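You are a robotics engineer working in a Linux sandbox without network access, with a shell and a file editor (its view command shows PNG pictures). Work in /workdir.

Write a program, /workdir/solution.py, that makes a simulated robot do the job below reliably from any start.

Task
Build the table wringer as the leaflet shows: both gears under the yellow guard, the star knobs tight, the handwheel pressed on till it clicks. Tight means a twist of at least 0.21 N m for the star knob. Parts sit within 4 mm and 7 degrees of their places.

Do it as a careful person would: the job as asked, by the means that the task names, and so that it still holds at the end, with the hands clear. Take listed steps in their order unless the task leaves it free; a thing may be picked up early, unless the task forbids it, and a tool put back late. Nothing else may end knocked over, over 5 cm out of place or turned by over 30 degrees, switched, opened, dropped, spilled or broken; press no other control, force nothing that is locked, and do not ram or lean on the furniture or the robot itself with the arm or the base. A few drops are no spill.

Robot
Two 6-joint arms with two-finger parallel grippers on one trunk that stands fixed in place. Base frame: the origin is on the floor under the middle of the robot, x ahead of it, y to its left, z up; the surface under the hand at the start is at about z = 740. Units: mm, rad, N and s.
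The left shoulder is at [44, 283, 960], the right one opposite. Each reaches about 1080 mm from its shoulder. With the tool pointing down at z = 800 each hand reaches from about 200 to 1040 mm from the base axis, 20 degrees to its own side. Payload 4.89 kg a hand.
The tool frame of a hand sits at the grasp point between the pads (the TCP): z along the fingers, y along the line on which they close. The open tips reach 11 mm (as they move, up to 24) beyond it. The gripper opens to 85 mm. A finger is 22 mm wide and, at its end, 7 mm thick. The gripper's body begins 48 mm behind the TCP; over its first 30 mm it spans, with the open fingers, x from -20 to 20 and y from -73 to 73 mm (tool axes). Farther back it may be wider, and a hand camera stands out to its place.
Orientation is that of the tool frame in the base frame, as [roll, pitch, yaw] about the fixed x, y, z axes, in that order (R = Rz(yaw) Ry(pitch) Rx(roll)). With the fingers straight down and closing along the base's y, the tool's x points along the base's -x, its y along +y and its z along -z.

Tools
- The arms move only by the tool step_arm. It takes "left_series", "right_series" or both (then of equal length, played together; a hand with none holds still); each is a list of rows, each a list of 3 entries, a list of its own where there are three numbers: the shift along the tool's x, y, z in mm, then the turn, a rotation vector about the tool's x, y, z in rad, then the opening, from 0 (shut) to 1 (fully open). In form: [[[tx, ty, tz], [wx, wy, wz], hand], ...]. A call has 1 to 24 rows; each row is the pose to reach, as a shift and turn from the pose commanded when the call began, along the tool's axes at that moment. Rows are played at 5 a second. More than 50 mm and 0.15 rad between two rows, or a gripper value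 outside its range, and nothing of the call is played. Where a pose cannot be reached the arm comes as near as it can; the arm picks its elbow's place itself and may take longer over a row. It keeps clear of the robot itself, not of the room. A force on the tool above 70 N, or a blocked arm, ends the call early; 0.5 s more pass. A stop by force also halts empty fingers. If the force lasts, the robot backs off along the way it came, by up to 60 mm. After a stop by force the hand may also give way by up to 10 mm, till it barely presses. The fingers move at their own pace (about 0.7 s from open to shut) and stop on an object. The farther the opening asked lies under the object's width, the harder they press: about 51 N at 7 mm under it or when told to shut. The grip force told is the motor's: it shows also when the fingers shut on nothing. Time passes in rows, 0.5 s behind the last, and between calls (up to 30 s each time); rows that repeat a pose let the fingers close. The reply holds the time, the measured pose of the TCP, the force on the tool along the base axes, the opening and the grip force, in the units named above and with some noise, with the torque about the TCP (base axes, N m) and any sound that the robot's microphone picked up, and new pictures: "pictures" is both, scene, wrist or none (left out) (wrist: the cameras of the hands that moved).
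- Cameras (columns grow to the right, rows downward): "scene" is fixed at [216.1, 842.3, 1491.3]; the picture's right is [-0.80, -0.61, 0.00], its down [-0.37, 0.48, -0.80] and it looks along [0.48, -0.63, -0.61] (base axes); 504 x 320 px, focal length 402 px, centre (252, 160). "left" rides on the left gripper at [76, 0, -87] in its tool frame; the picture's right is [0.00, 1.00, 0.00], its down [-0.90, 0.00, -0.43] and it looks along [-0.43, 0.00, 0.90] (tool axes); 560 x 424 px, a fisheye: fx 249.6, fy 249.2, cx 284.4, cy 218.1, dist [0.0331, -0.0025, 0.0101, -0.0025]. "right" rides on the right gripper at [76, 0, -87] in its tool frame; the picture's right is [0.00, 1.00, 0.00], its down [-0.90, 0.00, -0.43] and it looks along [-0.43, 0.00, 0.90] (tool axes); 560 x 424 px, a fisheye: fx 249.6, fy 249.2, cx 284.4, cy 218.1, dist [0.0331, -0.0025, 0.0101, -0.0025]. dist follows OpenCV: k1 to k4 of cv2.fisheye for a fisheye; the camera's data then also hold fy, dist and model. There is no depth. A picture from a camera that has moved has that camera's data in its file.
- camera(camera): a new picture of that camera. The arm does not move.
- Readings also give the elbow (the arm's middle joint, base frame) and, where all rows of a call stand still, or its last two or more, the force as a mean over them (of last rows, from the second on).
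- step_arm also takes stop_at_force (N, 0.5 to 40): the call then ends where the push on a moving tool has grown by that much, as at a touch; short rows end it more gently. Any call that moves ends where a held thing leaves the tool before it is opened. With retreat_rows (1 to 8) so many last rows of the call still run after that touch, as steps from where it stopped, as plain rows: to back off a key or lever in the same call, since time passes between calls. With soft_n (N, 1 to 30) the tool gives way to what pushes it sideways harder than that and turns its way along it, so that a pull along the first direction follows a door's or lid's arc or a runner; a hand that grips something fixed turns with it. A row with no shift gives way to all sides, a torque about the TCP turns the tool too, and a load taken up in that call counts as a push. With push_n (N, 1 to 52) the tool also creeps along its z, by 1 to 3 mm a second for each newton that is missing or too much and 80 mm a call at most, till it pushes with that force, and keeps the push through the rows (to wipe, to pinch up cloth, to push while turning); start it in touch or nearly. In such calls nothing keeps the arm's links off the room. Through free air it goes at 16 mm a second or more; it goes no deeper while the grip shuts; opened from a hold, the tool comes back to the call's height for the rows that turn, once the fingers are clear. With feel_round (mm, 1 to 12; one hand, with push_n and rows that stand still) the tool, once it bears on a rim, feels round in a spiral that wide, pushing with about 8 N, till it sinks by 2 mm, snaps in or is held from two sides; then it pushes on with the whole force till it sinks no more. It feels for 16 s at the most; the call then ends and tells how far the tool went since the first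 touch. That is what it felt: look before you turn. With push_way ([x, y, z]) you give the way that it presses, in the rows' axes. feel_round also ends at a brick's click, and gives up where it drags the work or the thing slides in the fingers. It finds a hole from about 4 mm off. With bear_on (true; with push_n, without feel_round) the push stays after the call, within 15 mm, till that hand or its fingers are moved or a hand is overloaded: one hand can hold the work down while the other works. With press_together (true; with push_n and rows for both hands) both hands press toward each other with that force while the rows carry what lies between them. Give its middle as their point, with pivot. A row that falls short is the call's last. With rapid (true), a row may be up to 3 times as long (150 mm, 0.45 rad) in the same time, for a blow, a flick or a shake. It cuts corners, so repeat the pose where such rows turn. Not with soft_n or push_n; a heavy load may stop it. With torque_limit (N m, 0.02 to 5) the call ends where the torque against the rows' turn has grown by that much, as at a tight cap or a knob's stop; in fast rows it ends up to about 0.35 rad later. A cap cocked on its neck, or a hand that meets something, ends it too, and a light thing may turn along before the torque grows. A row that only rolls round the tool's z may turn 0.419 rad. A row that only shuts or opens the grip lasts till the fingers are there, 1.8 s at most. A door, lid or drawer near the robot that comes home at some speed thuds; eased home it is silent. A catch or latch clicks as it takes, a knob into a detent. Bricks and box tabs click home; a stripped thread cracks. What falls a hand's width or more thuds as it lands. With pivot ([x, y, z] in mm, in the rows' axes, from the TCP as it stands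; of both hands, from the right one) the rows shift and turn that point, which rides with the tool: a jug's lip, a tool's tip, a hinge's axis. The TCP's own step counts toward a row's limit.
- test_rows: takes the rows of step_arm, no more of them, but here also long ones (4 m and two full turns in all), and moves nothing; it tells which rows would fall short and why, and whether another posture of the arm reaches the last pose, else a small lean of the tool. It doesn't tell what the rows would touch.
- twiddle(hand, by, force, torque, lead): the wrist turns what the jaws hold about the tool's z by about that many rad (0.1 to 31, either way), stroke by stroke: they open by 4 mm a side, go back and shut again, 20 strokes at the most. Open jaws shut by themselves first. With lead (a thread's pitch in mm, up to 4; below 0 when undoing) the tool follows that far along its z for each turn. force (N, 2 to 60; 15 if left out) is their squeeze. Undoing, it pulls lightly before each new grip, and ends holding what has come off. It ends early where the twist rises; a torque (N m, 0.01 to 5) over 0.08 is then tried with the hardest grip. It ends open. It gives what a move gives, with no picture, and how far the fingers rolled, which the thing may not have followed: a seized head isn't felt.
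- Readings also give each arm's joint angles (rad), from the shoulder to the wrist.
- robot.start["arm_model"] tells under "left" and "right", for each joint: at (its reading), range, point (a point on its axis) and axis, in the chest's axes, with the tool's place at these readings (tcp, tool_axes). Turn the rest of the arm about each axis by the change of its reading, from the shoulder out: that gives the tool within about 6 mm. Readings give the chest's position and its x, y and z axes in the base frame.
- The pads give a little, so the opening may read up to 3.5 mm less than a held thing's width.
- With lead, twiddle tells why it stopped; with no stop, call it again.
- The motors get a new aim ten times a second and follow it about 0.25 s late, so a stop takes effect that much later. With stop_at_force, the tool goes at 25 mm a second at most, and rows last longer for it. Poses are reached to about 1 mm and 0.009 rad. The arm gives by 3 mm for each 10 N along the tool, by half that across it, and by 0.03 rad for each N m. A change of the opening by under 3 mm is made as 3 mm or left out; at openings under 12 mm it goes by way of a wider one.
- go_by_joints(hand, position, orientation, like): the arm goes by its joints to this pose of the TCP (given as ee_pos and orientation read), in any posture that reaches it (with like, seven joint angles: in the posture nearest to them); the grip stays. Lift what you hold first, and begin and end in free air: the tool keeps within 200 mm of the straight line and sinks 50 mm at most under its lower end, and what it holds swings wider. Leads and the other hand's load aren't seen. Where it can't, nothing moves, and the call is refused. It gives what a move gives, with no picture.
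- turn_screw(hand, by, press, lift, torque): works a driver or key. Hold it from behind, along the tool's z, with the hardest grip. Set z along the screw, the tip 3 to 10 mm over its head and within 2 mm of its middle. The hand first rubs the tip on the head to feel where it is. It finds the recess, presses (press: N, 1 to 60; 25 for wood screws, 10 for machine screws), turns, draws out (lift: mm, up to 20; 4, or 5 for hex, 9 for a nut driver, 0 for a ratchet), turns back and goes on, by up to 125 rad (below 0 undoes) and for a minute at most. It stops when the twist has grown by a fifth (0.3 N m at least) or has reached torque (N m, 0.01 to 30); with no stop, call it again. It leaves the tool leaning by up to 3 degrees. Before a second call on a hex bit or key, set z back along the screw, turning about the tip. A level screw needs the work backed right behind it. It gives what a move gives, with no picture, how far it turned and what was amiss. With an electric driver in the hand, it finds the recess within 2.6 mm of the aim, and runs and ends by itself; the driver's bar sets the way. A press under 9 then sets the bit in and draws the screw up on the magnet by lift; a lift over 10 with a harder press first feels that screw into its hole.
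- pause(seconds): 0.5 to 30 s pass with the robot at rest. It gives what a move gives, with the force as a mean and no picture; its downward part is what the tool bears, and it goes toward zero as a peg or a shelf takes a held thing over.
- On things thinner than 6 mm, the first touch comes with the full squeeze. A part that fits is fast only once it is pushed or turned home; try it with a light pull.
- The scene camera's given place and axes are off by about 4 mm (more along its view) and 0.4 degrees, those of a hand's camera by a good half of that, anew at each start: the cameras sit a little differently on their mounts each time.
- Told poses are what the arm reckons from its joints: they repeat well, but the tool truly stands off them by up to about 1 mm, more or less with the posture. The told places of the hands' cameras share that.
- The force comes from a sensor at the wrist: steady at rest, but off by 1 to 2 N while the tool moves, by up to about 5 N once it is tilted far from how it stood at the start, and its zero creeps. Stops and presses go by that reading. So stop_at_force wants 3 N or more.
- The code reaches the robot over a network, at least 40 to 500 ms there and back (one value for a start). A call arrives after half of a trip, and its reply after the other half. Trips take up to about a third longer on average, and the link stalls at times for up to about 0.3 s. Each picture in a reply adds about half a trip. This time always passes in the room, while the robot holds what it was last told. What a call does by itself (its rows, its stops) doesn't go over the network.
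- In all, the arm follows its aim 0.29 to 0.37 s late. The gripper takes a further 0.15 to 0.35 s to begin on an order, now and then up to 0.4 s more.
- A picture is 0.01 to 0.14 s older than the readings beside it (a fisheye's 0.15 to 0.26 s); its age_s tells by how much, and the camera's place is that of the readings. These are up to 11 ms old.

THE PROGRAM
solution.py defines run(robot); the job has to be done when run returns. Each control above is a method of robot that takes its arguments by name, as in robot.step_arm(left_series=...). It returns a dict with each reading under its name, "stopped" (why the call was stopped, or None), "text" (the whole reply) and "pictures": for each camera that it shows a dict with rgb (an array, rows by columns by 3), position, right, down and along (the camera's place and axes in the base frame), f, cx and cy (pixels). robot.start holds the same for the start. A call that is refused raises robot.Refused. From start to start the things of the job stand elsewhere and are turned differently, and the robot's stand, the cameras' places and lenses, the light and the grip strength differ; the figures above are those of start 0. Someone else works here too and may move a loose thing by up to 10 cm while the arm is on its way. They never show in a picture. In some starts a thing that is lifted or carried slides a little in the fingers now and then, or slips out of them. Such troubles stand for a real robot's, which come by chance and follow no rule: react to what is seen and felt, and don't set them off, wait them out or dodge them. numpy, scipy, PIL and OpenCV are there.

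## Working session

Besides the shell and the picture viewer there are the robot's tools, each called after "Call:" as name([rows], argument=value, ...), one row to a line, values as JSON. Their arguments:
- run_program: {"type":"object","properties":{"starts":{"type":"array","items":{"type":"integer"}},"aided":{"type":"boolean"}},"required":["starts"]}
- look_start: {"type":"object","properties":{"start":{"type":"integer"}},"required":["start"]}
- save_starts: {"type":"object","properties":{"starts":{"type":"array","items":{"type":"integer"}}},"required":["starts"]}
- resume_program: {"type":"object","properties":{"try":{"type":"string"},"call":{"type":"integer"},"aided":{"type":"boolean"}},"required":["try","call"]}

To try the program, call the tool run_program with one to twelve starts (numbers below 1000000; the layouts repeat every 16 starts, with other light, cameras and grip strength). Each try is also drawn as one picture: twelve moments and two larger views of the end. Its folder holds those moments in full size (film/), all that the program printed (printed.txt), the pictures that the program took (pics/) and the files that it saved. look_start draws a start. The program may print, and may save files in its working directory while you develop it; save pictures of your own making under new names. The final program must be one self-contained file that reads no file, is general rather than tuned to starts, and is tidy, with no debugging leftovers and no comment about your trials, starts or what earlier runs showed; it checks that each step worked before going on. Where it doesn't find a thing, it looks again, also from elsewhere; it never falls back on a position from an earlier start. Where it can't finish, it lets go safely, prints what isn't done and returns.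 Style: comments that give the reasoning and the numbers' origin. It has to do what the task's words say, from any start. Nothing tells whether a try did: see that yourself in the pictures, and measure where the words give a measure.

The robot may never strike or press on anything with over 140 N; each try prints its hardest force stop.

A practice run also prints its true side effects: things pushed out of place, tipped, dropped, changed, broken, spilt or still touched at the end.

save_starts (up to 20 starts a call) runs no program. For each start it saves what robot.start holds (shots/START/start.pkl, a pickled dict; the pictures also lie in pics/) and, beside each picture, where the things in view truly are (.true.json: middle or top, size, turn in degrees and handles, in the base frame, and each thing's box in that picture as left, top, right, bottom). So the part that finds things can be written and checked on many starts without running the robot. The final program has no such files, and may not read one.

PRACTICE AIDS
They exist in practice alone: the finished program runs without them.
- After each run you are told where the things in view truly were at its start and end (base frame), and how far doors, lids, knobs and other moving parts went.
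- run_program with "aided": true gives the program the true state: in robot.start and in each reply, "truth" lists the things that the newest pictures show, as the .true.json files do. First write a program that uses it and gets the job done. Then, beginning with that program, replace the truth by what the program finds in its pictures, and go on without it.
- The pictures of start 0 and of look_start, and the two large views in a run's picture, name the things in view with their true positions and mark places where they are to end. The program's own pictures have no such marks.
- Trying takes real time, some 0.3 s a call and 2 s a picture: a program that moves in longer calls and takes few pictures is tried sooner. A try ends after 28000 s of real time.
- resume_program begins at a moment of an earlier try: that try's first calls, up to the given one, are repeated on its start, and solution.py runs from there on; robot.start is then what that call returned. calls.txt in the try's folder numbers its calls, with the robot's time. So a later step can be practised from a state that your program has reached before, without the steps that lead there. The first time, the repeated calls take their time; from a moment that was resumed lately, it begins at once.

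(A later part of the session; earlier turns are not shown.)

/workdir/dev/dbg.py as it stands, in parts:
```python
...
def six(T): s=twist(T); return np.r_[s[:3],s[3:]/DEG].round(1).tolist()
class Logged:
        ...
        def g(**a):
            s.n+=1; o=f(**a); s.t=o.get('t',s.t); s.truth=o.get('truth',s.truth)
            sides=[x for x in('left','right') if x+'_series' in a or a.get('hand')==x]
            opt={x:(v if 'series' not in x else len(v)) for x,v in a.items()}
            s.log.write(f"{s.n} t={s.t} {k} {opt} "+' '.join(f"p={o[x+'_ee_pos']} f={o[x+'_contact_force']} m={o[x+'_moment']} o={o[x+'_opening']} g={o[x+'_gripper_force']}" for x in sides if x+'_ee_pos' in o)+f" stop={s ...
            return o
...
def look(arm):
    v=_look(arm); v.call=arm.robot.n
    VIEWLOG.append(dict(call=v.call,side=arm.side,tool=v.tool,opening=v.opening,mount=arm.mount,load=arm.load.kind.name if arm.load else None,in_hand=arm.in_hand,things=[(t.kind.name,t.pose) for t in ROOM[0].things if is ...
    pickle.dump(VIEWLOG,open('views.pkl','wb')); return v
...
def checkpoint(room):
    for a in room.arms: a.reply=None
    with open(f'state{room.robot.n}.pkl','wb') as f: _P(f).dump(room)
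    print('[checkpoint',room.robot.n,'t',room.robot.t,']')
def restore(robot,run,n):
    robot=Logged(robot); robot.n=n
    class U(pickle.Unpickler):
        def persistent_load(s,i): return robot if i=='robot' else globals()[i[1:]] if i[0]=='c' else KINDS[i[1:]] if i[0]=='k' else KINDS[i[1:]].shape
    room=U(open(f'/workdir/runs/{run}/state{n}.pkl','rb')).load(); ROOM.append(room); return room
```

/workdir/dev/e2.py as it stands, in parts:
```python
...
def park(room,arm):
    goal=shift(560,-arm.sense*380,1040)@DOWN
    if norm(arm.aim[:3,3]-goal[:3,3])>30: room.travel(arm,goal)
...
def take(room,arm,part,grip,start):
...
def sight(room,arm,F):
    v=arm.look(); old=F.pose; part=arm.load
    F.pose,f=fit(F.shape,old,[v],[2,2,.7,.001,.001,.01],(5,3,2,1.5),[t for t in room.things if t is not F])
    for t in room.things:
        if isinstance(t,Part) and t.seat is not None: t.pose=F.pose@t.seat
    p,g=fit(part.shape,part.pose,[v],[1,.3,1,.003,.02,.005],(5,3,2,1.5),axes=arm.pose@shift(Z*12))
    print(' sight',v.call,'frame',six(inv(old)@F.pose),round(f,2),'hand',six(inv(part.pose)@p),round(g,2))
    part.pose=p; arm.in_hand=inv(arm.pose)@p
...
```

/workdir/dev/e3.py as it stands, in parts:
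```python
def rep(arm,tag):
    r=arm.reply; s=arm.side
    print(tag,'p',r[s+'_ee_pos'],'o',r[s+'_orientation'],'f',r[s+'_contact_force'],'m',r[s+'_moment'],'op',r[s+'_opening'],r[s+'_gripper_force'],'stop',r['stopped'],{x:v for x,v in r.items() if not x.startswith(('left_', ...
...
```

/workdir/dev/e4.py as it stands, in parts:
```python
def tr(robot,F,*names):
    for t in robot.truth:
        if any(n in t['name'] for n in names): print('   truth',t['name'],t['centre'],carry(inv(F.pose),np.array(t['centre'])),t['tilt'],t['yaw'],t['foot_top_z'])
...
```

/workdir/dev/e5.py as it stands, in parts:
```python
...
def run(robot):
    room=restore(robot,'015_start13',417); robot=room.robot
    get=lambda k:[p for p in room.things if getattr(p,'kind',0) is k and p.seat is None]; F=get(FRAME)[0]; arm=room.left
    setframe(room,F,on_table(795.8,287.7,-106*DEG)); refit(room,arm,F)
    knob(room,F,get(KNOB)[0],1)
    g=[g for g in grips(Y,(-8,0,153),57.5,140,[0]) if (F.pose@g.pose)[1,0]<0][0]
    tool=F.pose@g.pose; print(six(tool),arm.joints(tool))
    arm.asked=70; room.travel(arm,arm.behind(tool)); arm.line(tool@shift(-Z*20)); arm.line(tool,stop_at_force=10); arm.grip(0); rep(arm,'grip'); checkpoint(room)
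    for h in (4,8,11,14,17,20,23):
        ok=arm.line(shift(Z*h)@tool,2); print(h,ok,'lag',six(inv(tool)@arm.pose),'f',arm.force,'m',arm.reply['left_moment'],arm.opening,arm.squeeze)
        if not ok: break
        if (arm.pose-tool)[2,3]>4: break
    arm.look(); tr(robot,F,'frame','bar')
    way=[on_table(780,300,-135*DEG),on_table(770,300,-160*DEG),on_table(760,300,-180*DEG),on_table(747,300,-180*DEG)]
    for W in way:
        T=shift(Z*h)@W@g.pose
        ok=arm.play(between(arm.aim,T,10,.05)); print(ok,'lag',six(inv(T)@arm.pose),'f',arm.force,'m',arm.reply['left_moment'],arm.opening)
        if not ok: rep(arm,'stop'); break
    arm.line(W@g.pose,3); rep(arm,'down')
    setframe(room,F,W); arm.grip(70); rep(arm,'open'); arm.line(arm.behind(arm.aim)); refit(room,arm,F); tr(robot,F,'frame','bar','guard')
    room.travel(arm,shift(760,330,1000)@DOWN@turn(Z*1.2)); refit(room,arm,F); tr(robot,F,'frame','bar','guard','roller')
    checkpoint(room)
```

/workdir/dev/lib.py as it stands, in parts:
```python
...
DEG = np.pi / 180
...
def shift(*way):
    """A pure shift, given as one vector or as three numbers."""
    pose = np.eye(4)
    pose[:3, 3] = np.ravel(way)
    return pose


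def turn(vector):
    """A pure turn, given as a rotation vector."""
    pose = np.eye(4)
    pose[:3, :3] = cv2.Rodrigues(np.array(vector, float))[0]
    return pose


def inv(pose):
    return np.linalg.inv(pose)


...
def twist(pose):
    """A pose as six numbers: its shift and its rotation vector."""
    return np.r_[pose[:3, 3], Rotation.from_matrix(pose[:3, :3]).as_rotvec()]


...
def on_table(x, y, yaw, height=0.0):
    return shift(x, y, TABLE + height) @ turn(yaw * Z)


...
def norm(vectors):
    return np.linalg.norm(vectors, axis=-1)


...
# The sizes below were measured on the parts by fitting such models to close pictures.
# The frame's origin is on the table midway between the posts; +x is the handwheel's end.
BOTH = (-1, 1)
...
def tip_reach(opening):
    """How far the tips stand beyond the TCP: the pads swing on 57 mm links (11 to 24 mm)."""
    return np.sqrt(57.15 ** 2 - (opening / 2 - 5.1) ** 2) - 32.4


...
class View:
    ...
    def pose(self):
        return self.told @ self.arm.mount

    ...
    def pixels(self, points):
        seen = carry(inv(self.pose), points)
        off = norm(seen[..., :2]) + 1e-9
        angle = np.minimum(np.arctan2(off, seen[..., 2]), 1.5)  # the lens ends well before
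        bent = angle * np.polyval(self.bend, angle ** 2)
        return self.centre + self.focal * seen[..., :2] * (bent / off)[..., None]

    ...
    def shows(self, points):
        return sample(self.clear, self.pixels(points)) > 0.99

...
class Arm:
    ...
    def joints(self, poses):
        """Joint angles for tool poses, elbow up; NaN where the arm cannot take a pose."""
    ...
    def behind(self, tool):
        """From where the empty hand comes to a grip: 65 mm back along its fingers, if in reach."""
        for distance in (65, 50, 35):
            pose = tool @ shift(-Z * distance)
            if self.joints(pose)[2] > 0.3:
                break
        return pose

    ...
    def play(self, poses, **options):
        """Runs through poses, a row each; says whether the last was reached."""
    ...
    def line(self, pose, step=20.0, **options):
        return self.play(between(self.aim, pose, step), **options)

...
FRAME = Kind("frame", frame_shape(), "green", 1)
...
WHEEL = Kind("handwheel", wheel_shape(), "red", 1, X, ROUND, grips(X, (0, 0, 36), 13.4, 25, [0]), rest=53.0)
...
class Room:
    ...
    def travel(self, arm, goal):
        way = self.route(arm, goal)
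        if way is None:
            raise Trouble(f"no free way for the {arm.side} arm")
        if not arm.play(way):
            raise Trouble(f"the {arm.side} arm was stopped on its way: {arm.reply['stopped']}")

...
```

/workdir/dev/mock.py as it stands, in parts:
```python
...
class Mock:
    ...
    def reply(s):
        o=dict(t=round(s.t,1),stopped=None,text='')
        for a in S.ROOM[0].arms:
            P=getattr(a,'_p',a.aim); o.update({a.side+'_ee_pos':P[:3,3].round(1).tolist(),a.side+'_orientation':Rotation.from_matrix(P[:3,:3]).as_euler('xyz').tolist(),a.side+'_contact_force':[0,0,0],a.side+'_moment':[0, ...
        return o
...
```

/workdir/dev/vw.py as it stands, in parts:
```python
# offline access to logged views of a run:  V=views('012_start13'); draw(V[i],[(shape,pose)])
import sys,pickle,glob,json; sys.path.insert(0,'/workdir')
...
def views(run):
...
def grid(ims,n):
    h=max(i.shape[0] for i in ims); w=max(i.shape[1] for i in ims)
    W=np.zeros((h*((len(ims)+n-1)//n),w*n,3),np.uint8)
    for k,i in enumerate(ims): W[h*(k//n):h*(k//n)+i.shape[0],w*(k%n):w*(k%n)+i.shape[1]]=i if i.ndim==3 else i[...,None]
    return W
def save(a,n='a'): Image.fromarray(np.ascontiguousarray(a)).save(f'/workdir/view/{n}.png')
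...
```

View /workdir/view/a.png

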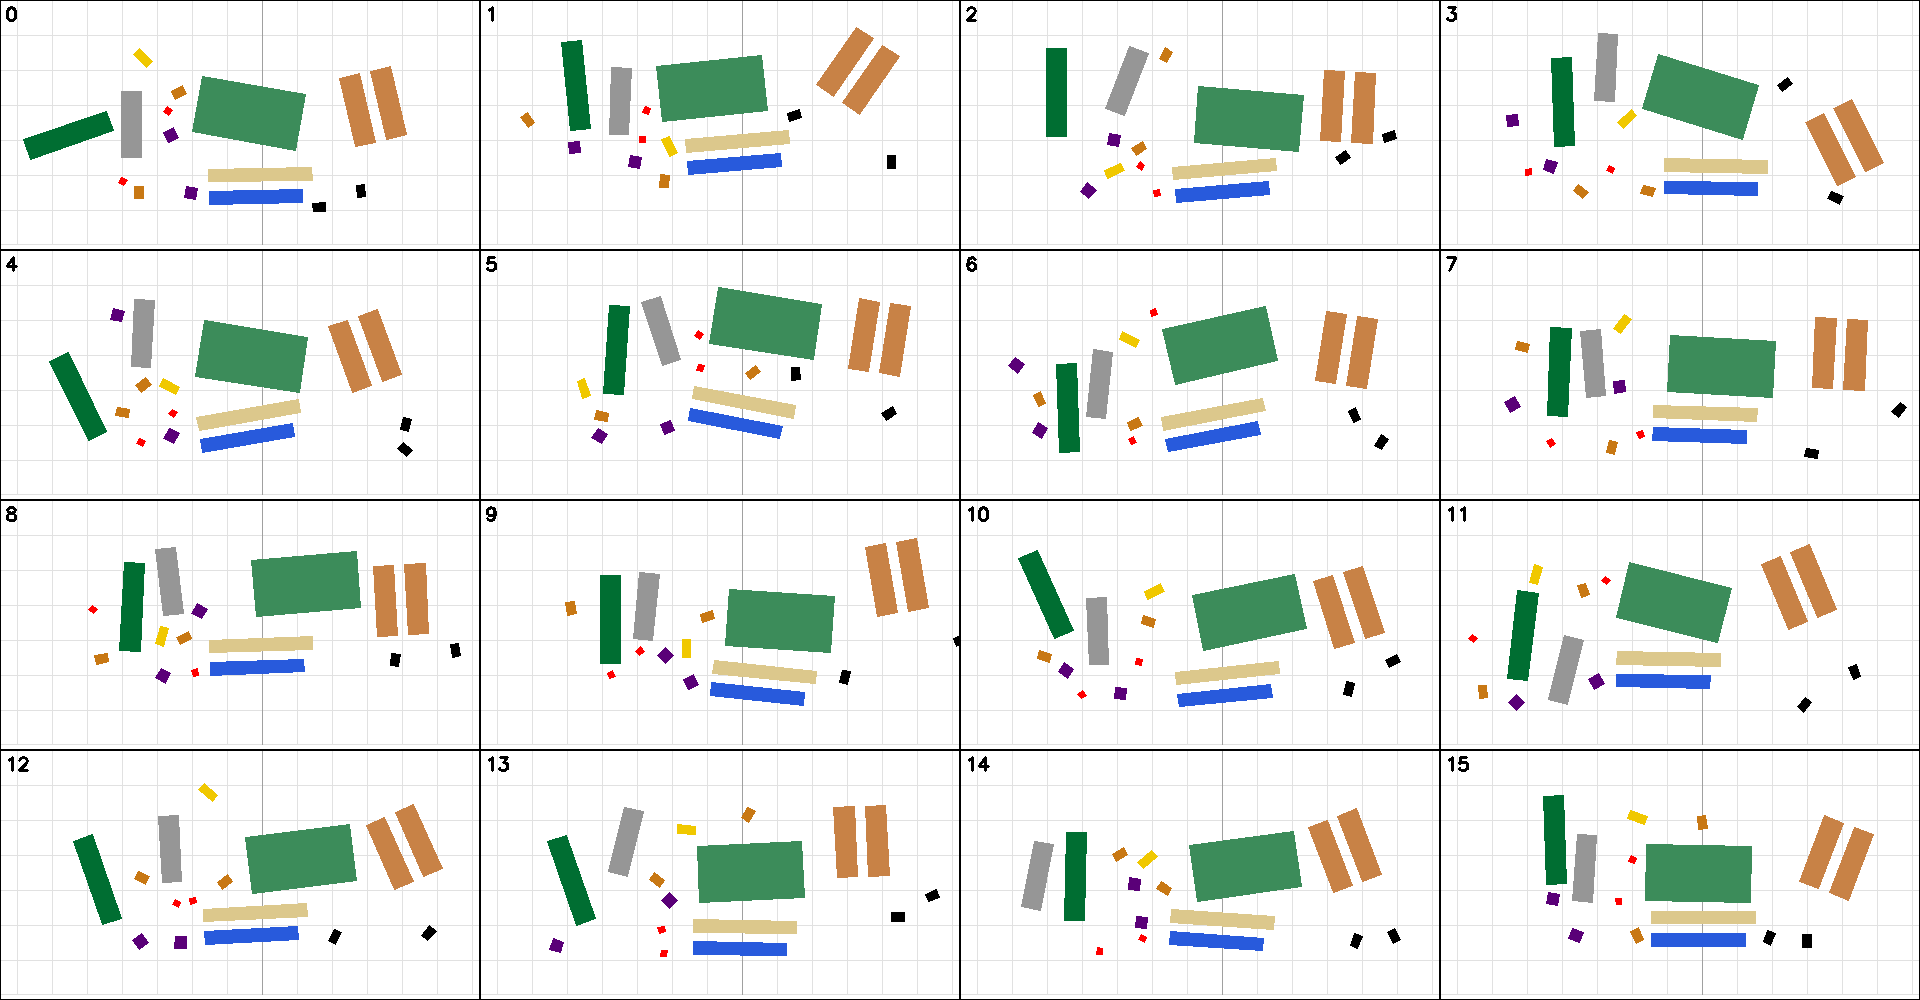

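```bash
cd /workdir/dev; python vw.py 017_start13 | tail -1; python - <<'E'
from vw import *
V=views('017_start13')
W=[t for t in V[0].log['things'] if t[0]=='handwheel'][0][1]
ims=[]
for v in V:
    Wp=[t for t in v.log['things'] if t[0]=='handwheel'][0][1]
    c=v.pixels(Wp[:3,3]).astype(int); a=v.rgb[max(0,c[1]-100):c[1]+100,max(0,c[0]-100):c[0]+100]
    a=cv2.resize((255*(a/255.)**.7).astype(np.uint8),None,fx=2.3,fy=2.3,interpolation=cv2.INTER_CUBIC)[::-1,::-1].copy(); cv2.putText(a,str(v.call),(5,20),0,.7,(255,255,0),2); ims.append(a)
save(grid(ims,4))
E
```

```text
[399, 401, 403, 405, 411, 413, 416, 418, 430, 434]
```

View /workdir/view/a.png

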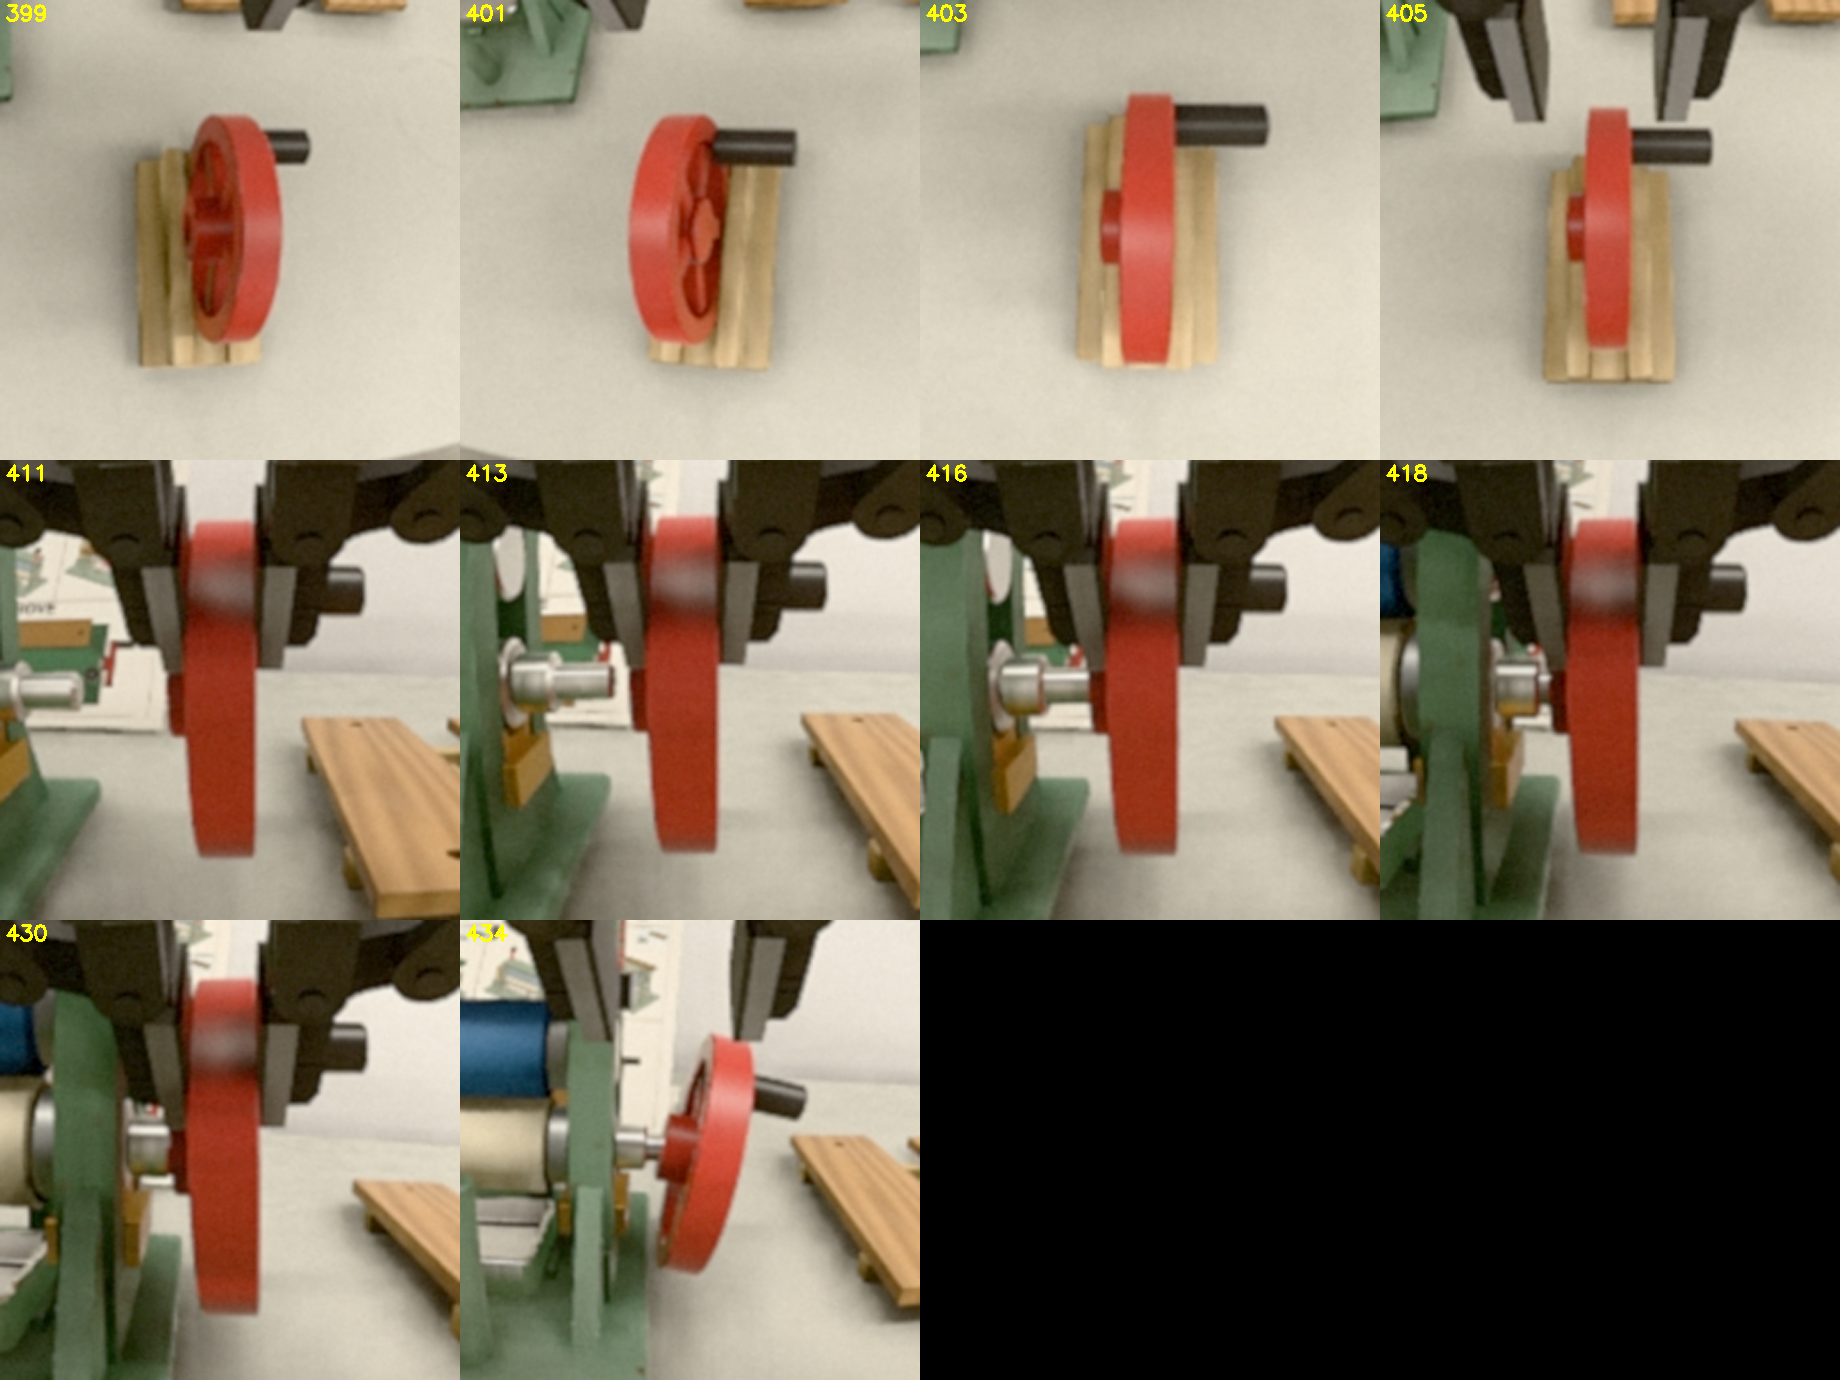

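```bash
cd /workdir/dev; cat > e7.py <<'E'
def run(robot):
    room=restore(robot,'014_start13',396); robot=room.robot; room.table_edge=587
    get=lambda k:[p for p in room.things if getattr(p,'kind',0) is k and p.seat is None]; F=get(FRAME)[0]
    arm=room.right; W=get(WHEEL)[0]; park(room,room.left); V=[]
    W.pose=on_table(699.4,-266.6,-91*DEG,51.3)
    grip=[g for g in WHEEL.holds if (W.pose@g.pose)[0,0]<0][0]
    take(room,arm,W,grip,W.pose)
    seat=shift(148.2,0,65)@turn(X*50*DEG)
    at=lambda d:F.pose@shift(X*d)@seat@inv(arm.in_hand)
    E=lambda:(shift(-seat[:3,3])@inv(F.pose)@W.pose)[:3,3]
    room.travel(arm,at(45)); sight(room,arm,F); arm.line(at(24)); sight(room,arm,F); arm.line(at(22)); print(E())
    arm.line(at(-3),4,stop_at_force=9); print('touch',E()); rep(arm,'touch'); tr(robot,F,'wheel')
    way=lambda:(arm.aim[:3,:3].T@-F.pose[:3,0]).tolist()
    arm.play([arm.aim]*5,push_n=10,push_way=way()); arm.aim=arm.pose; print('push10',E()); rep(arm,'push'); arm.look(); tr(robot,F,'red handwheel')
    arm.load=None; arm.grip(26); arm.line(arm.behind(arm.aim)); arm.look(); tr(robot,F,'red handwheel')
    arm.asked=0
    a=58*DEG
    def press(d):
        P=shift(154.9+d,0,65)@turn(Y*(np.pi+a))@turn(Z*np.pi)@shift(-Z*tip_reach(0))
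        return F.pose@P@shift(X*-8)
    print(six(press(0)),arm.joints(press(0)),press(0)[:3,:3])
    room.travel(arm,press(50)); arm.look(); tr(robot,F,'red handwheel'); checkpoint(room)
    D=lambda:twist(inv(F.pose)@arm.pose)[:3]-twist(inv(F.pose)@press(0))[:3]
    arm.line(press(14)); arm.line(press(-3),4,stop_at_force=7); print('touch',D()); rep(arm,'touch'); arm.look(); tr(robot,F,'red handwheel')
    for n in (12,17,22,27,32,38,45):
        arm.play([arm.aim]*5,push_n=n,push_way=way()); arm.aim=arm.pose; print('push',n,D()); rep(arm,'push'); arm.look(); tr(robot,F,'red handwheel','frame')
        if 'click' in arm.reply['text']: print(arm.reply['text']); break
    arm.line(press(40)); arm.look(); tr(robot,F,'red handwheel','frame'); checkpoint(room)
E
./build.sh dbg.py e2.py e3.py e4.py e5.py e7.py && python mock.py 13 2>&1 | cut -c1-200 | head -30
```

```text
1151 ../solution.py
 look 399 handwheel moved [-0.0, 0.0, 0.0, 0.0, 0.0, 0.0] 0.0
 grip True off [ 0.   -0.    0.03] [-0.  0. -0.] open 5.4 0 f [0 0 0]
 lifted f [0 0 0] 5.4 [0, 0, 0]
 sight 405 frame [0.0, -0.0, 0.0, 0.0, 0.0, 0.0] 0.0 hand [0.0, 0.0, 0.0, -0.0, -0.0, -0.0] 0.0
 sight 407 frame [0.0, -0.0, 0.0, 0.0, 0.0, 0.0] 0.0 hand [0.0, 0.0, -0.0, -0.0, -0.0, -0.0] 0.0
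[21.98 -0.02  0.01]
touch [-3.05  0.01  0.02]
touch p [820.8, -185.8, 837.3] o [-3.140845548671437, 0.8718484197544263, -3.0876179986933554] f [0, 0, 0] m [0, 0, 0] op 5.4 0 stop None {'t': 18.6}
push10 [-3.05  0.01  0.02]
push p [820.8, -185.8, 837.3] o [-3.140845548671437, 0.8718484197544263, -3.0876179986933554] f [0, 0, 0] m [0, 0, 0] op 5.4 0 stop None {'t': 20.6}
[860.2, -210.0, 825.1, -95.0, 90.1, 52.7] [-0.16  1.03  1.06  1.76  0.59 -1.96] [[ 0.03 -1.   -0.05]
 [-0.53 -0.05  0.85]
 [-0.85  0.   -0.53]]
[checkpoint 417 t 29.8 ]
touch [-3.05 -0.04  0.01]
touch p [860.0, -207.0, 825.1] o [3.140053851219652, 1.0118097369546133, -1.518698573783009] f [0, 0, 0] m [0, 0, 0] op 0 0 stop None {'t': 33.2}
push 12 [-3.05 -0.04  0.01]
push p [860.0, -207.0, 825.1] o [3.140053851219652, 1.0118097369546133, -1.518698573783009] f [0, 0, 0] m [0, 0, 0] op 0 0 stop None {'t': 35.2}
push 17 [-3.05 -0.04  0.01]
push p [860.0, -207.0, 825.1] o [3.140053851219652, 1.0118097369546133, -1.5186985737830092] f [0, 0, 0] m [0, 0, 0] op 0 0 stop None {'t': 37.2}
push 22 [-3.05 -0.04  0.01]
push p [860.0, -207.0, 825.1] o [3.140053851219652, 1.0118097369546133, -1.5186985737830094] f [0, 0, 0] m [0, 0, 0] op 0 0 stop None {'t': 39.2}
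push 27 [-3.05 -0.04  0.01]
push p [860.0, -207.0, 825.1] o [3.140053851219652, 1.0118097369546133, -1.5186985737830094] f [0, 0, 0] m [0, 0, 0] op 0 0 stop None {'t': 41.2}
push 32 [-3.05 -0.04  0.01]
push p [860.0, -207.0, 825.1] o [3.140053851219652, 1.0118097369546133, -1.5186985737830094] f [0, 0, 0] m [0, 0, 0] op 0 0 stop None {'t': 43.2}
push 38 [-3.05 -0.04  0.01]
push p [860.0, -207.0, 825.1] o [3.140053851219652, 1.0118097369546133, -1.5186985737830094] f [0, 0, 0] m [0, 0, 0] op 0 0 stop None {'t': 45.2}
push 45 [-3.05 -0.04  0.01]
push p [860.0, -207.0, 825.1] o [3.140053851219652, 1.0118097369546133, -1.5186985737830094] f [0, 0, 0] m [0, 0, 0] op 0 0 stop None {'t': 47.2}
```

```bash
cd /workdir/dev; sed -i 's/@turn(Y\*(np.pi+a))@turn(Z\*np.pi)@/@turn(Y*(np.pi+a))@/; s/shift(X\*-8)/shift(X*-10)/' e7.py; ./build.sh dbg.py e2.py e3.py e4.py e5.py e7.py && python mock.py 13 2>&1 | cut -c1-200 | sed -n 11,15p
```

```text
1151 ../solution.py
[860.7, -219.6, 809.8, -89.3, -94.1, -49.4] [-0.17  1.05  1.05  1.76  0.6   1.16] [[-0.03  1.   -0.05]
 [ 0.53  0.05  0.85]
 [ 0.85 -0.   -0.53]]
[checkpoint 417 t 31.0 ]
touch [-2.98 -0.04 -0.03]
```

Call:
resume_program(try="014_start13", call=396, aided=true)

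```text
start 13: the program ran to its end; ended at 872 s after 40 calls; force stops 0; side effects: none; picture: runs/018_start13/film.png
truly, at the start (base frame, mm): wringer frame middle [851.0, -24.0, 827.0], turned -87.0 degrees; drip pan middle [938.0, 333.0, 748.0], turned -14.0 degrees; bronze bearing block middle [829.0, 245.0, 750.0], turned 141.0 degrees; black pressure block middle [784.0, -543.0, 754.0], turned -157.0 degrees; red spring middle [687.0, 231.0, 750.0], turned -79.0 degrees; bronze bearing block middle [1015.0, -16.0, 750.0], turned -122.0 degrees; black pressure block middle [723.0, -444.0, 754.0], turned 1.0 degrees; red spring middle [619.0, 224.0, 750.0], turned -4.0 degrees; cream roller middle [695.0, -7.0, 766.0], turned -1.0 degrees; blue roller middle [632.0, 7.0, 766.0], turned -1.0 degrees; feed board middle [937.0, -295.0, 756.0], turned 3.0 degrees; feed board middle [941.0, -385.0, 756.0], turned 3.0 degrees; yellow gear guard middle [972.0, 160.0, 784.0], turned -6.0 degrees; top bar middle [828.0, 489.0, 746.0], turned -161.0 degrees; star knob middle [769.0, 209.0, 749.0], turned 135.0 degrees; star knob middle [641.0, 531.0, 749.0], turned 71.0 degrees
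truly, at the end (base frame, mm): wringer frame middle [850.0, -7.0, 827.0], turned -87.0 degrees; drip pan middle [850.0, -22.0, 762.0], turned -87.0 degrees; black pressure block middle [844.0, 93.0, 863.0], turned -87.0 degrees; red spring middle [845.0, 93.0, 879.0], turned -71.0 degrees; black pressure block middle [857.0, -136.0, 863.0], turned 93.0 degrees; red spring middle [857.0, -136.0, 879.0], turned -41.0 degrees; cream roller middle [851.0, -23.0, 804.0], turned 3.0 degrees; blue roller middle [851.0, -10.0, 840.0], turned 3.0 degrees; feed board middle [937.0, -295.0, 756.0], turned 3.0 degrees; feed board middle [941.0, -385.0, 756.0], turned 3.0 degrees; yellow gear guard middle [843.0, 119.0, 822.0], turned -87.0 degrees; top bar middle [851.0, -21.0, 896.0], turned 93.0 degrees; star knob middle [866.0, 94.0, 911.0], turned 142.0 degrees; star knob middle [641.0, 531.0, 749.0], turned 71.0 degrees; red handwheel middle [859.0, -183.0, 804.0], turned 3.0 degrees; board rest middle [939.0, -340.0, 746.0], turned -87.0 degrees
0.14, 0.12] op 0.0 36.9 stop None {'t': 855.6}
   truth wringer frame [851.0, -24.0, 827.0] [-15.49   0.04  87.51] 0 -87.0 [740.0, 915.0]
   truth red handwheel [861.0, -201.0, 804.0] [161.78  -0.28  64.42] 90 3.0 [740.0, 868.0]
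push 17 [0.27 0.58 1.2 ]
push p [863.0, -220.4, 810.3] o [3.138, -1.005, 1.632] f [2.0, -15.9, -0.4] m [-0.19, 0.09, 0.03] op 0.0 37.1 stop None {'t': 857.9}
   truth wringer frame [851.0, -24.0, 827.0] [-15.49   0.04  87.51] 0 -87.0 [740.0, 915.0]
   truth red handwheel [861.0, -201.0, 804.0] [161.78  -0.28  64.42] 90 3.0 [741.0, 868.0]
push 22 [0.16 0.39 1.2 ]
push p [862.8, -220.3, 810.3] o [3.138, -1.005, 1.632] f [3.0, -21.7, -0.4] m [-0.2, 0.11, 0.07] op 0.0 37.1 stop None {'t': 860.2}
   truth wringer frame [851.0, -24.0, 827.0] [-15.49   0.04  87.51] 0 -87.0 [740.0, 915.0]
   truth red handwheel [861.0, -201.0, 804.0] [161.78  -0.28  64.42] 90 3.0 [740.0, 868.0]
push 27 [-0.83  0.64  1.2 ]
push p [863.0, -219.3, 810.3] o [3.138, -1.004, 1.63] f [2.0, -28.7, 0.0] m [-0.24, 0.16, 0.15] op 0.0 36.8 stop None {'t': 862.5, 'heard': 'snap'}
   truth wringer frame [851.0, -24.0, 827.0] [-15.49   0.04  87.51] 0 -87.0 [740.0, 915.0]
   truth red handwheel [861.0, -200.0, 804.0] [160.78  -0.22  64.42] 90 3.0 [740.0, 868.0]
push 32 [-0.92  0.75  1.4 ]
push p [863.1, -219.2, 810.5] o [3.138, -1.002, 1.63] f [2.8, -30.8, -0.1] m [-0.26, 0.14, 0.14] op 0.0 37.3 stop None {'t': 864.7}
   truth wringer frame [851.0, -24.0, 827.0] [-15.49   0.04  87.51] 0 -87.0 [740.0, 915.0]
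   truth red handwheel [861.0, -200.0, 804.0] [160.78  -0.22  64.42] 90 3.0 [741.0, 868.0]
push 38 [-1.02  0.75  1.7 ]
push p [863.1, -219.1, 810.8] o [3.136, -1.0, 1.628] f [4.3, -38.8, -0.1] m [-0.31, 0.14, 0.09] op 0.0 36.9 stop None {'t': 867.0}
   truth wringer frame [851.0, -24.0, 827.0] [-15.49   0.04  87.51] 0 -87.0 [740.0, 915.0]
   truth red handwheel [861.0, -200.0, 804.0] [160.78  -0.22  64.42] 90 3.0 [741.0, 868.0]
push 45 [-18.18   0.35   1.5 ]
push p [861.7, -202.0, 810.6] o [3.138, -1.005, 1.632] f [1.2, -26.0, 0.3] m [-0.29, 0.09, 0.13] op 0.0 36.8 stop None {'t': 869.2}
   truth wringer frame [850.0, -7.0, 827.0] [-32.52   0.04  87.52] 0 -87.0 [740.0, 915.0]
   truth red handwheel [859.0, -183.0, 804.0] [143.69  -1.23  64.43] 90 3.0 [741.0, 868.0]
   truth wringer frame [850.0, -7.0, 827.0] [-32.52   0.04  87.52] 0 -87.0 [740.0, 915.0]
   truth red handwheel [859.0, -183.0, 804.0] [143.69  -1.23  64.43] 90 3.0 [741.0, 868.0]
[checkpoint 436 t 871.9 ]
```

```bash
cd /workdir; head -22 runs/018_start13/printed.txt | cut -c1-300; cd dev; python vw.py 018_start13 | tail -1
```

```text
 look 399 handwheel moved [0.0, 0.1, 0.0, 0.0, 0.0, 0.2] 0.95
 grip True off [-0.24  1.22  0.54] [ 3.62  2.   -0.73] open 14.0 36.6 f [-0.2  0.3  0.6]
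 lifted f [-0.2 -0.2 -0.6] 14.0 [0.03, -0.01, 0.0]
 sight 405 frame [1.2, 0.0, -0.8, -0.0, 0.0, 0.2] 0.59 hand [0.0, -0.2, 0.1, -0.1, -0.0, 0.0] 0.86
 sight 407 frame [-0.5, 0.8, 0.0, -0.0, -0.0, 0.1] 0.53 hand [0.1, 0.1, 0.1, 0.0, -0.0, 0.1] 0.89
[20.58 -0.42 -0.4 ]
touch [13.16 -0.52  0.48]
touch p [823.1, -202.7, 836.6] o [-3.14, 0.878, -3.081] f [-0.5, 0.3, 1.5] m [-0.12, 0.07, -0.02] op 14.0 37.4 stop stopped in row 5 (right hand): the force on the tool changed by as much as was asked; the commanded pose now lies on the row's line, as far along as the tool got {'t': 834.5}
   truth red handwheel [861.0, -214.0, 806.0] [174.76  -1.04  66.41] 90 2.0 [742.0, 870.0]
   truth wheel stand [697.0, -267.0, 752.0] [ 218.07 -167.8    12.22] 0 -91.0 [740.0, 764.0]
push10 [ 1.03 -0.53 -0.79]
push p [822.7, -190.7, 835.7] o [3.142, 0.868, -3.079] f [0.3, -4.1, -1.2] m [-0.07, -0.01, 0.02] op 14.0 37.1 stop None {'t': 836.5}
   truth red handwheel [860.0, -202.0, 805.0] [162.72  -1.34  65.42] 90 2.0 [741.0, 869.0]
   truth red handwheel [861.0, -203.0, 803.0] [163.77  -0.39  63.42] 94 7.0 [737.0, 868.0]
[862.4, -220.2, 809.1, -89.0, -94.3, -49.2] [-0.17  1.06  1.04  1.75  0.6   1.16] [[-0.03  1.   -0.05]
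 [ 0.53  0.06  0.85]
 [ 0.85 -0.   -0.53]]
   truth red handwheel [861.0, -203.0, 803.0] [163.77  -0.39  63.42] 94 7.0 [737.0, 868.0]
[checkpoint 417 t 849.0 ]
touch [1.36 0.42 0.8 ]
touch p [862.9, -221.5, 809.9] o [3.138, -1.012, 1.635] f [1.8, 0.5, 0.1] m [-0.15, 0.13, 0.1] op 0.0 36.6 stop stopped in row 5 (right hand): the force on the tool changed by as much as was asked; the commanded pose now lies on the row's line, as far along as the tool got {'t': 853.4}
   truth red handwheel [861.0, -202.0, 804.0] [162.78  -0.34  64.42] 90 3.0 [740.0, 868.0]
[399, 405, 407, 411, 414, 417, 420, 422, 424, 426, 428, 430, 432, 434, 436]
```

View /workdir/view/a.png

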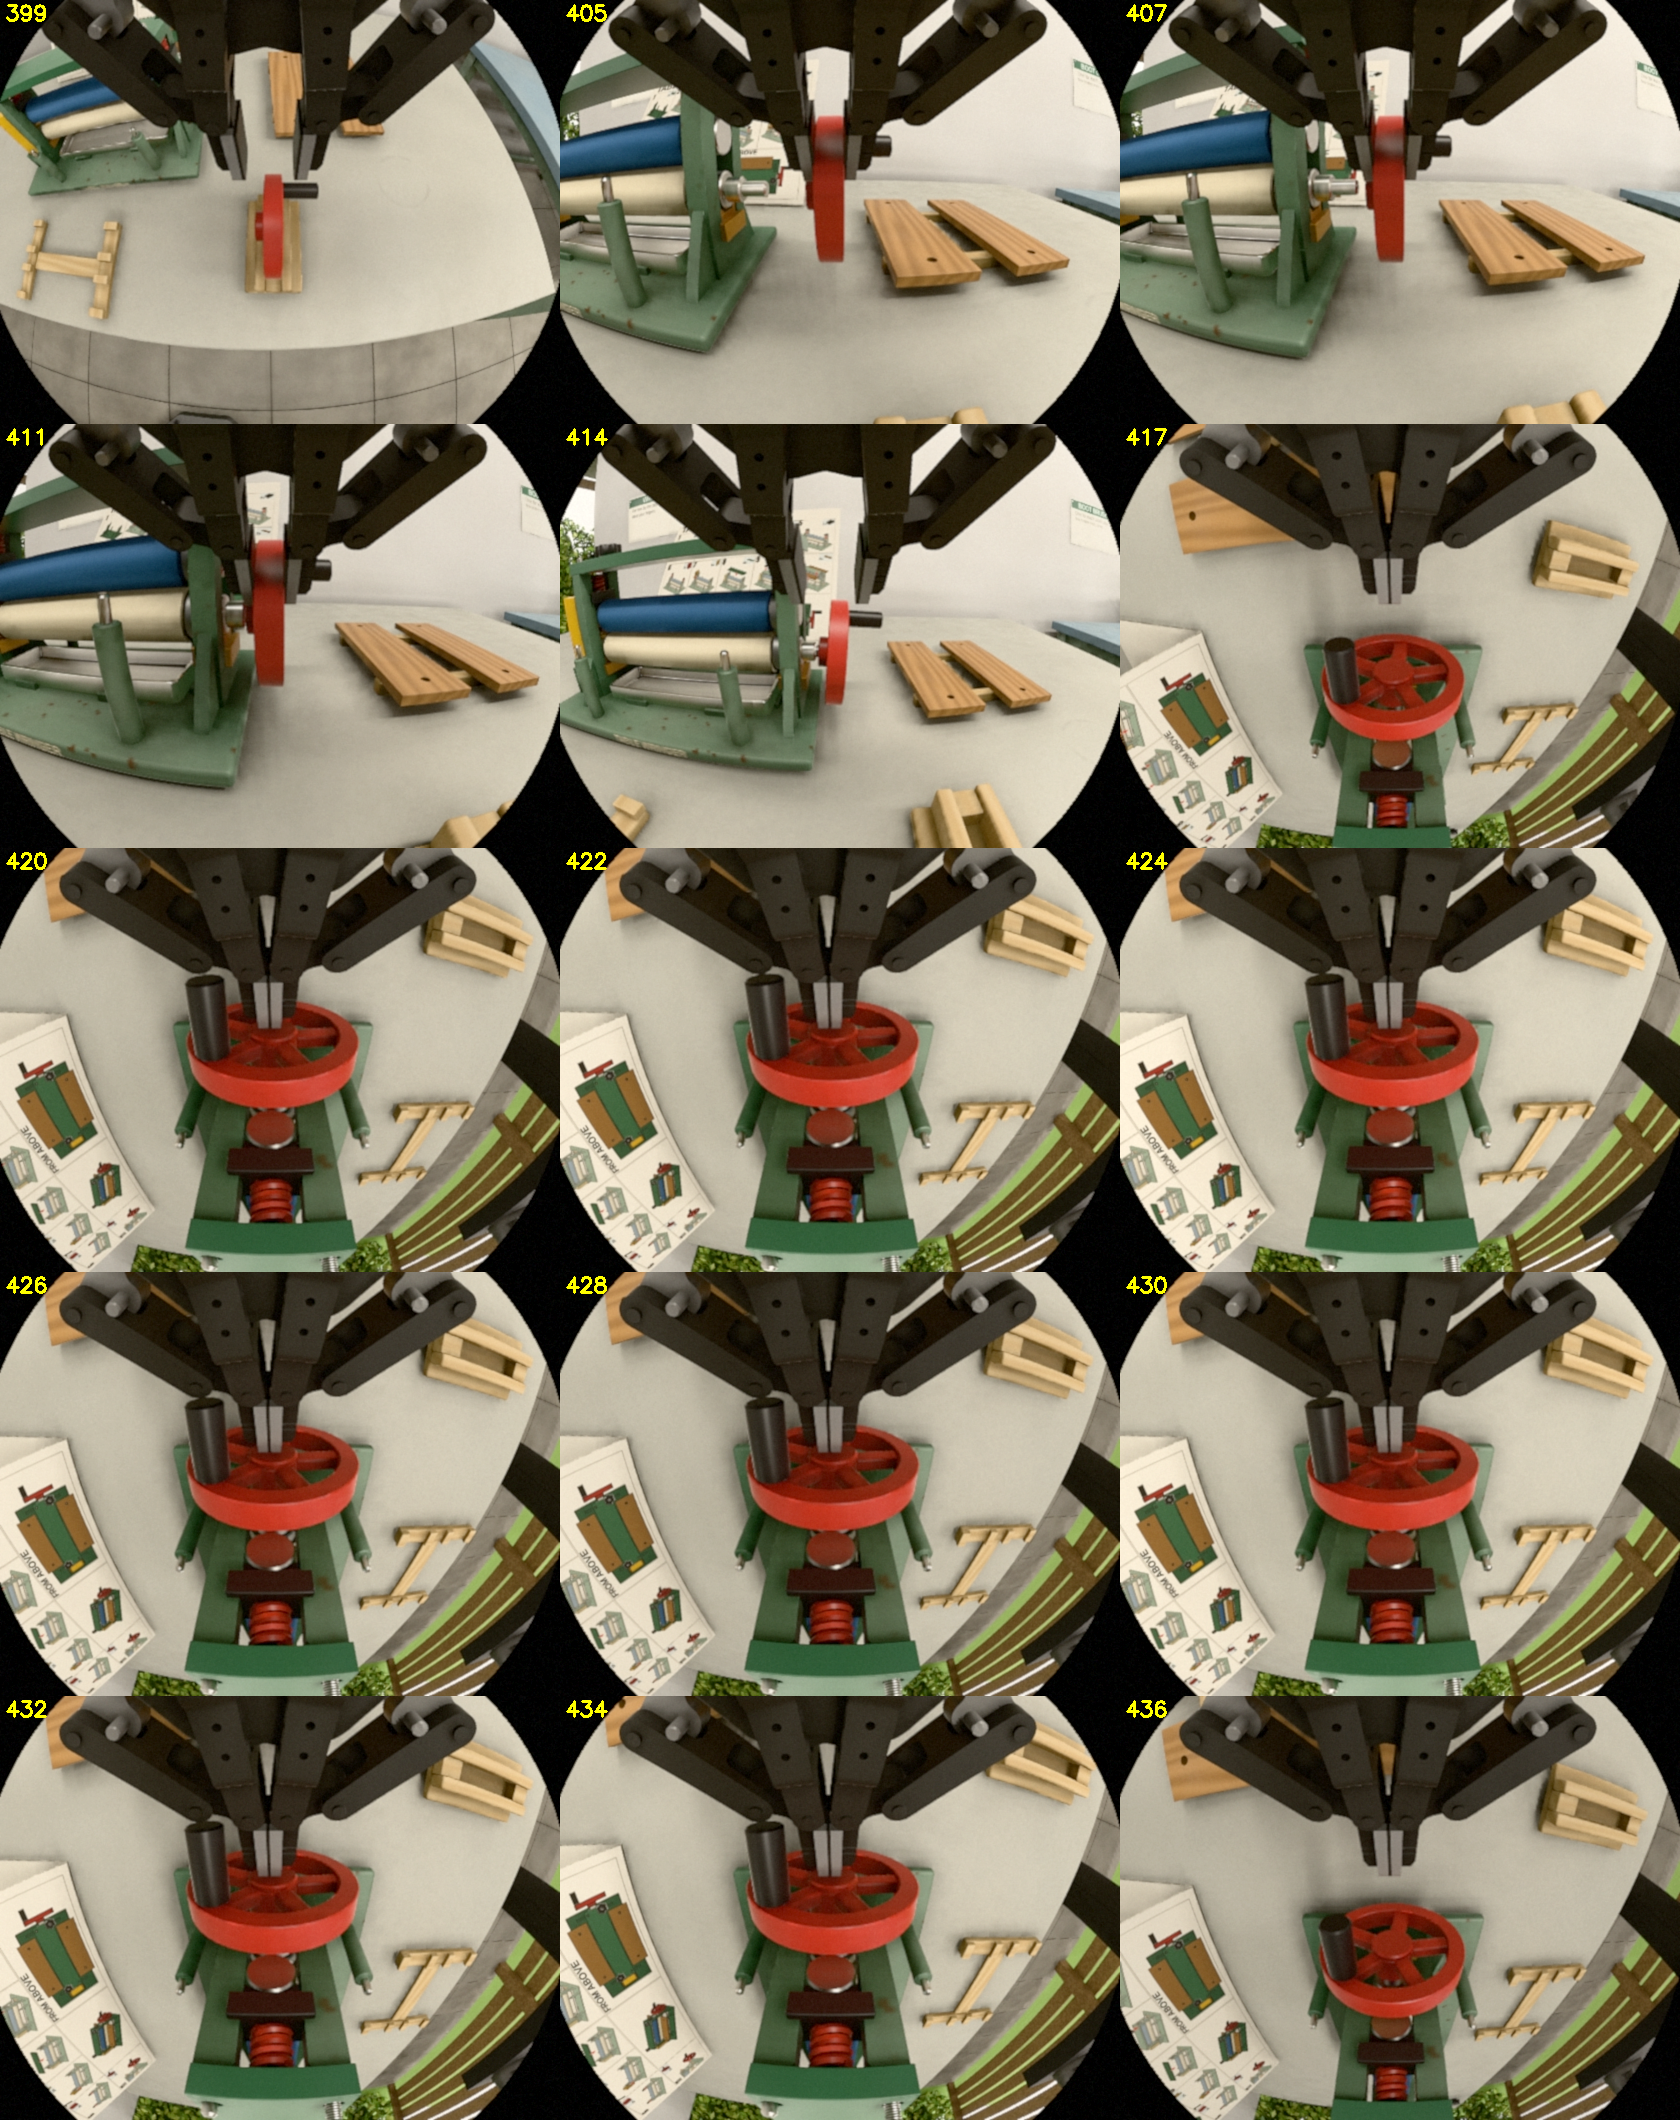

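```bash
cd /workdir/dev; python - <<'E'
from vw import *
ims=[]
for run,calls,c in (('018_start13',(399,417),(663,0,750)),('017_start13',(399,),(663,0,750)),('014_start13',None,(663,0,750)),('012_start13',None,(663,0,750)),('015_start13',None,(663,0,750))):
    for v in views(run):
        if calls and v.call not in calls: continue
        if run[:3]=='012' and v.call<170: continue
        d=norm(v.eye-c); pts=np.array(c)+np.array([(60,60,0),(-60,60,0),(60,-60,0),(-60,-60,0)])
        if d<330 and v.shows(pts).all():
            p=v.pixels(np.array(c,float)).astype(int); a=v.rgb[max(0,p[1]-75):p[1]+75,max(0,p[0]-75):p[0]+75]
            a=cv2.resize((255*(a/255.)**1.0).astype(np.uint8),None,fx=3,fy=3,interpolation=cv2.INTER_CUBIC)[::-1,::-1].copy(); cv2.putText(a,run[:3]+':'+str(v.call),(5,20),0,.7,(255,0,0),2); ims.append((d,a))
ims.sort(key=lambda x:x[0]); print(len(ims))
save(grid([a for d,a in ims[:8]],4))
E
```

```text
1
```

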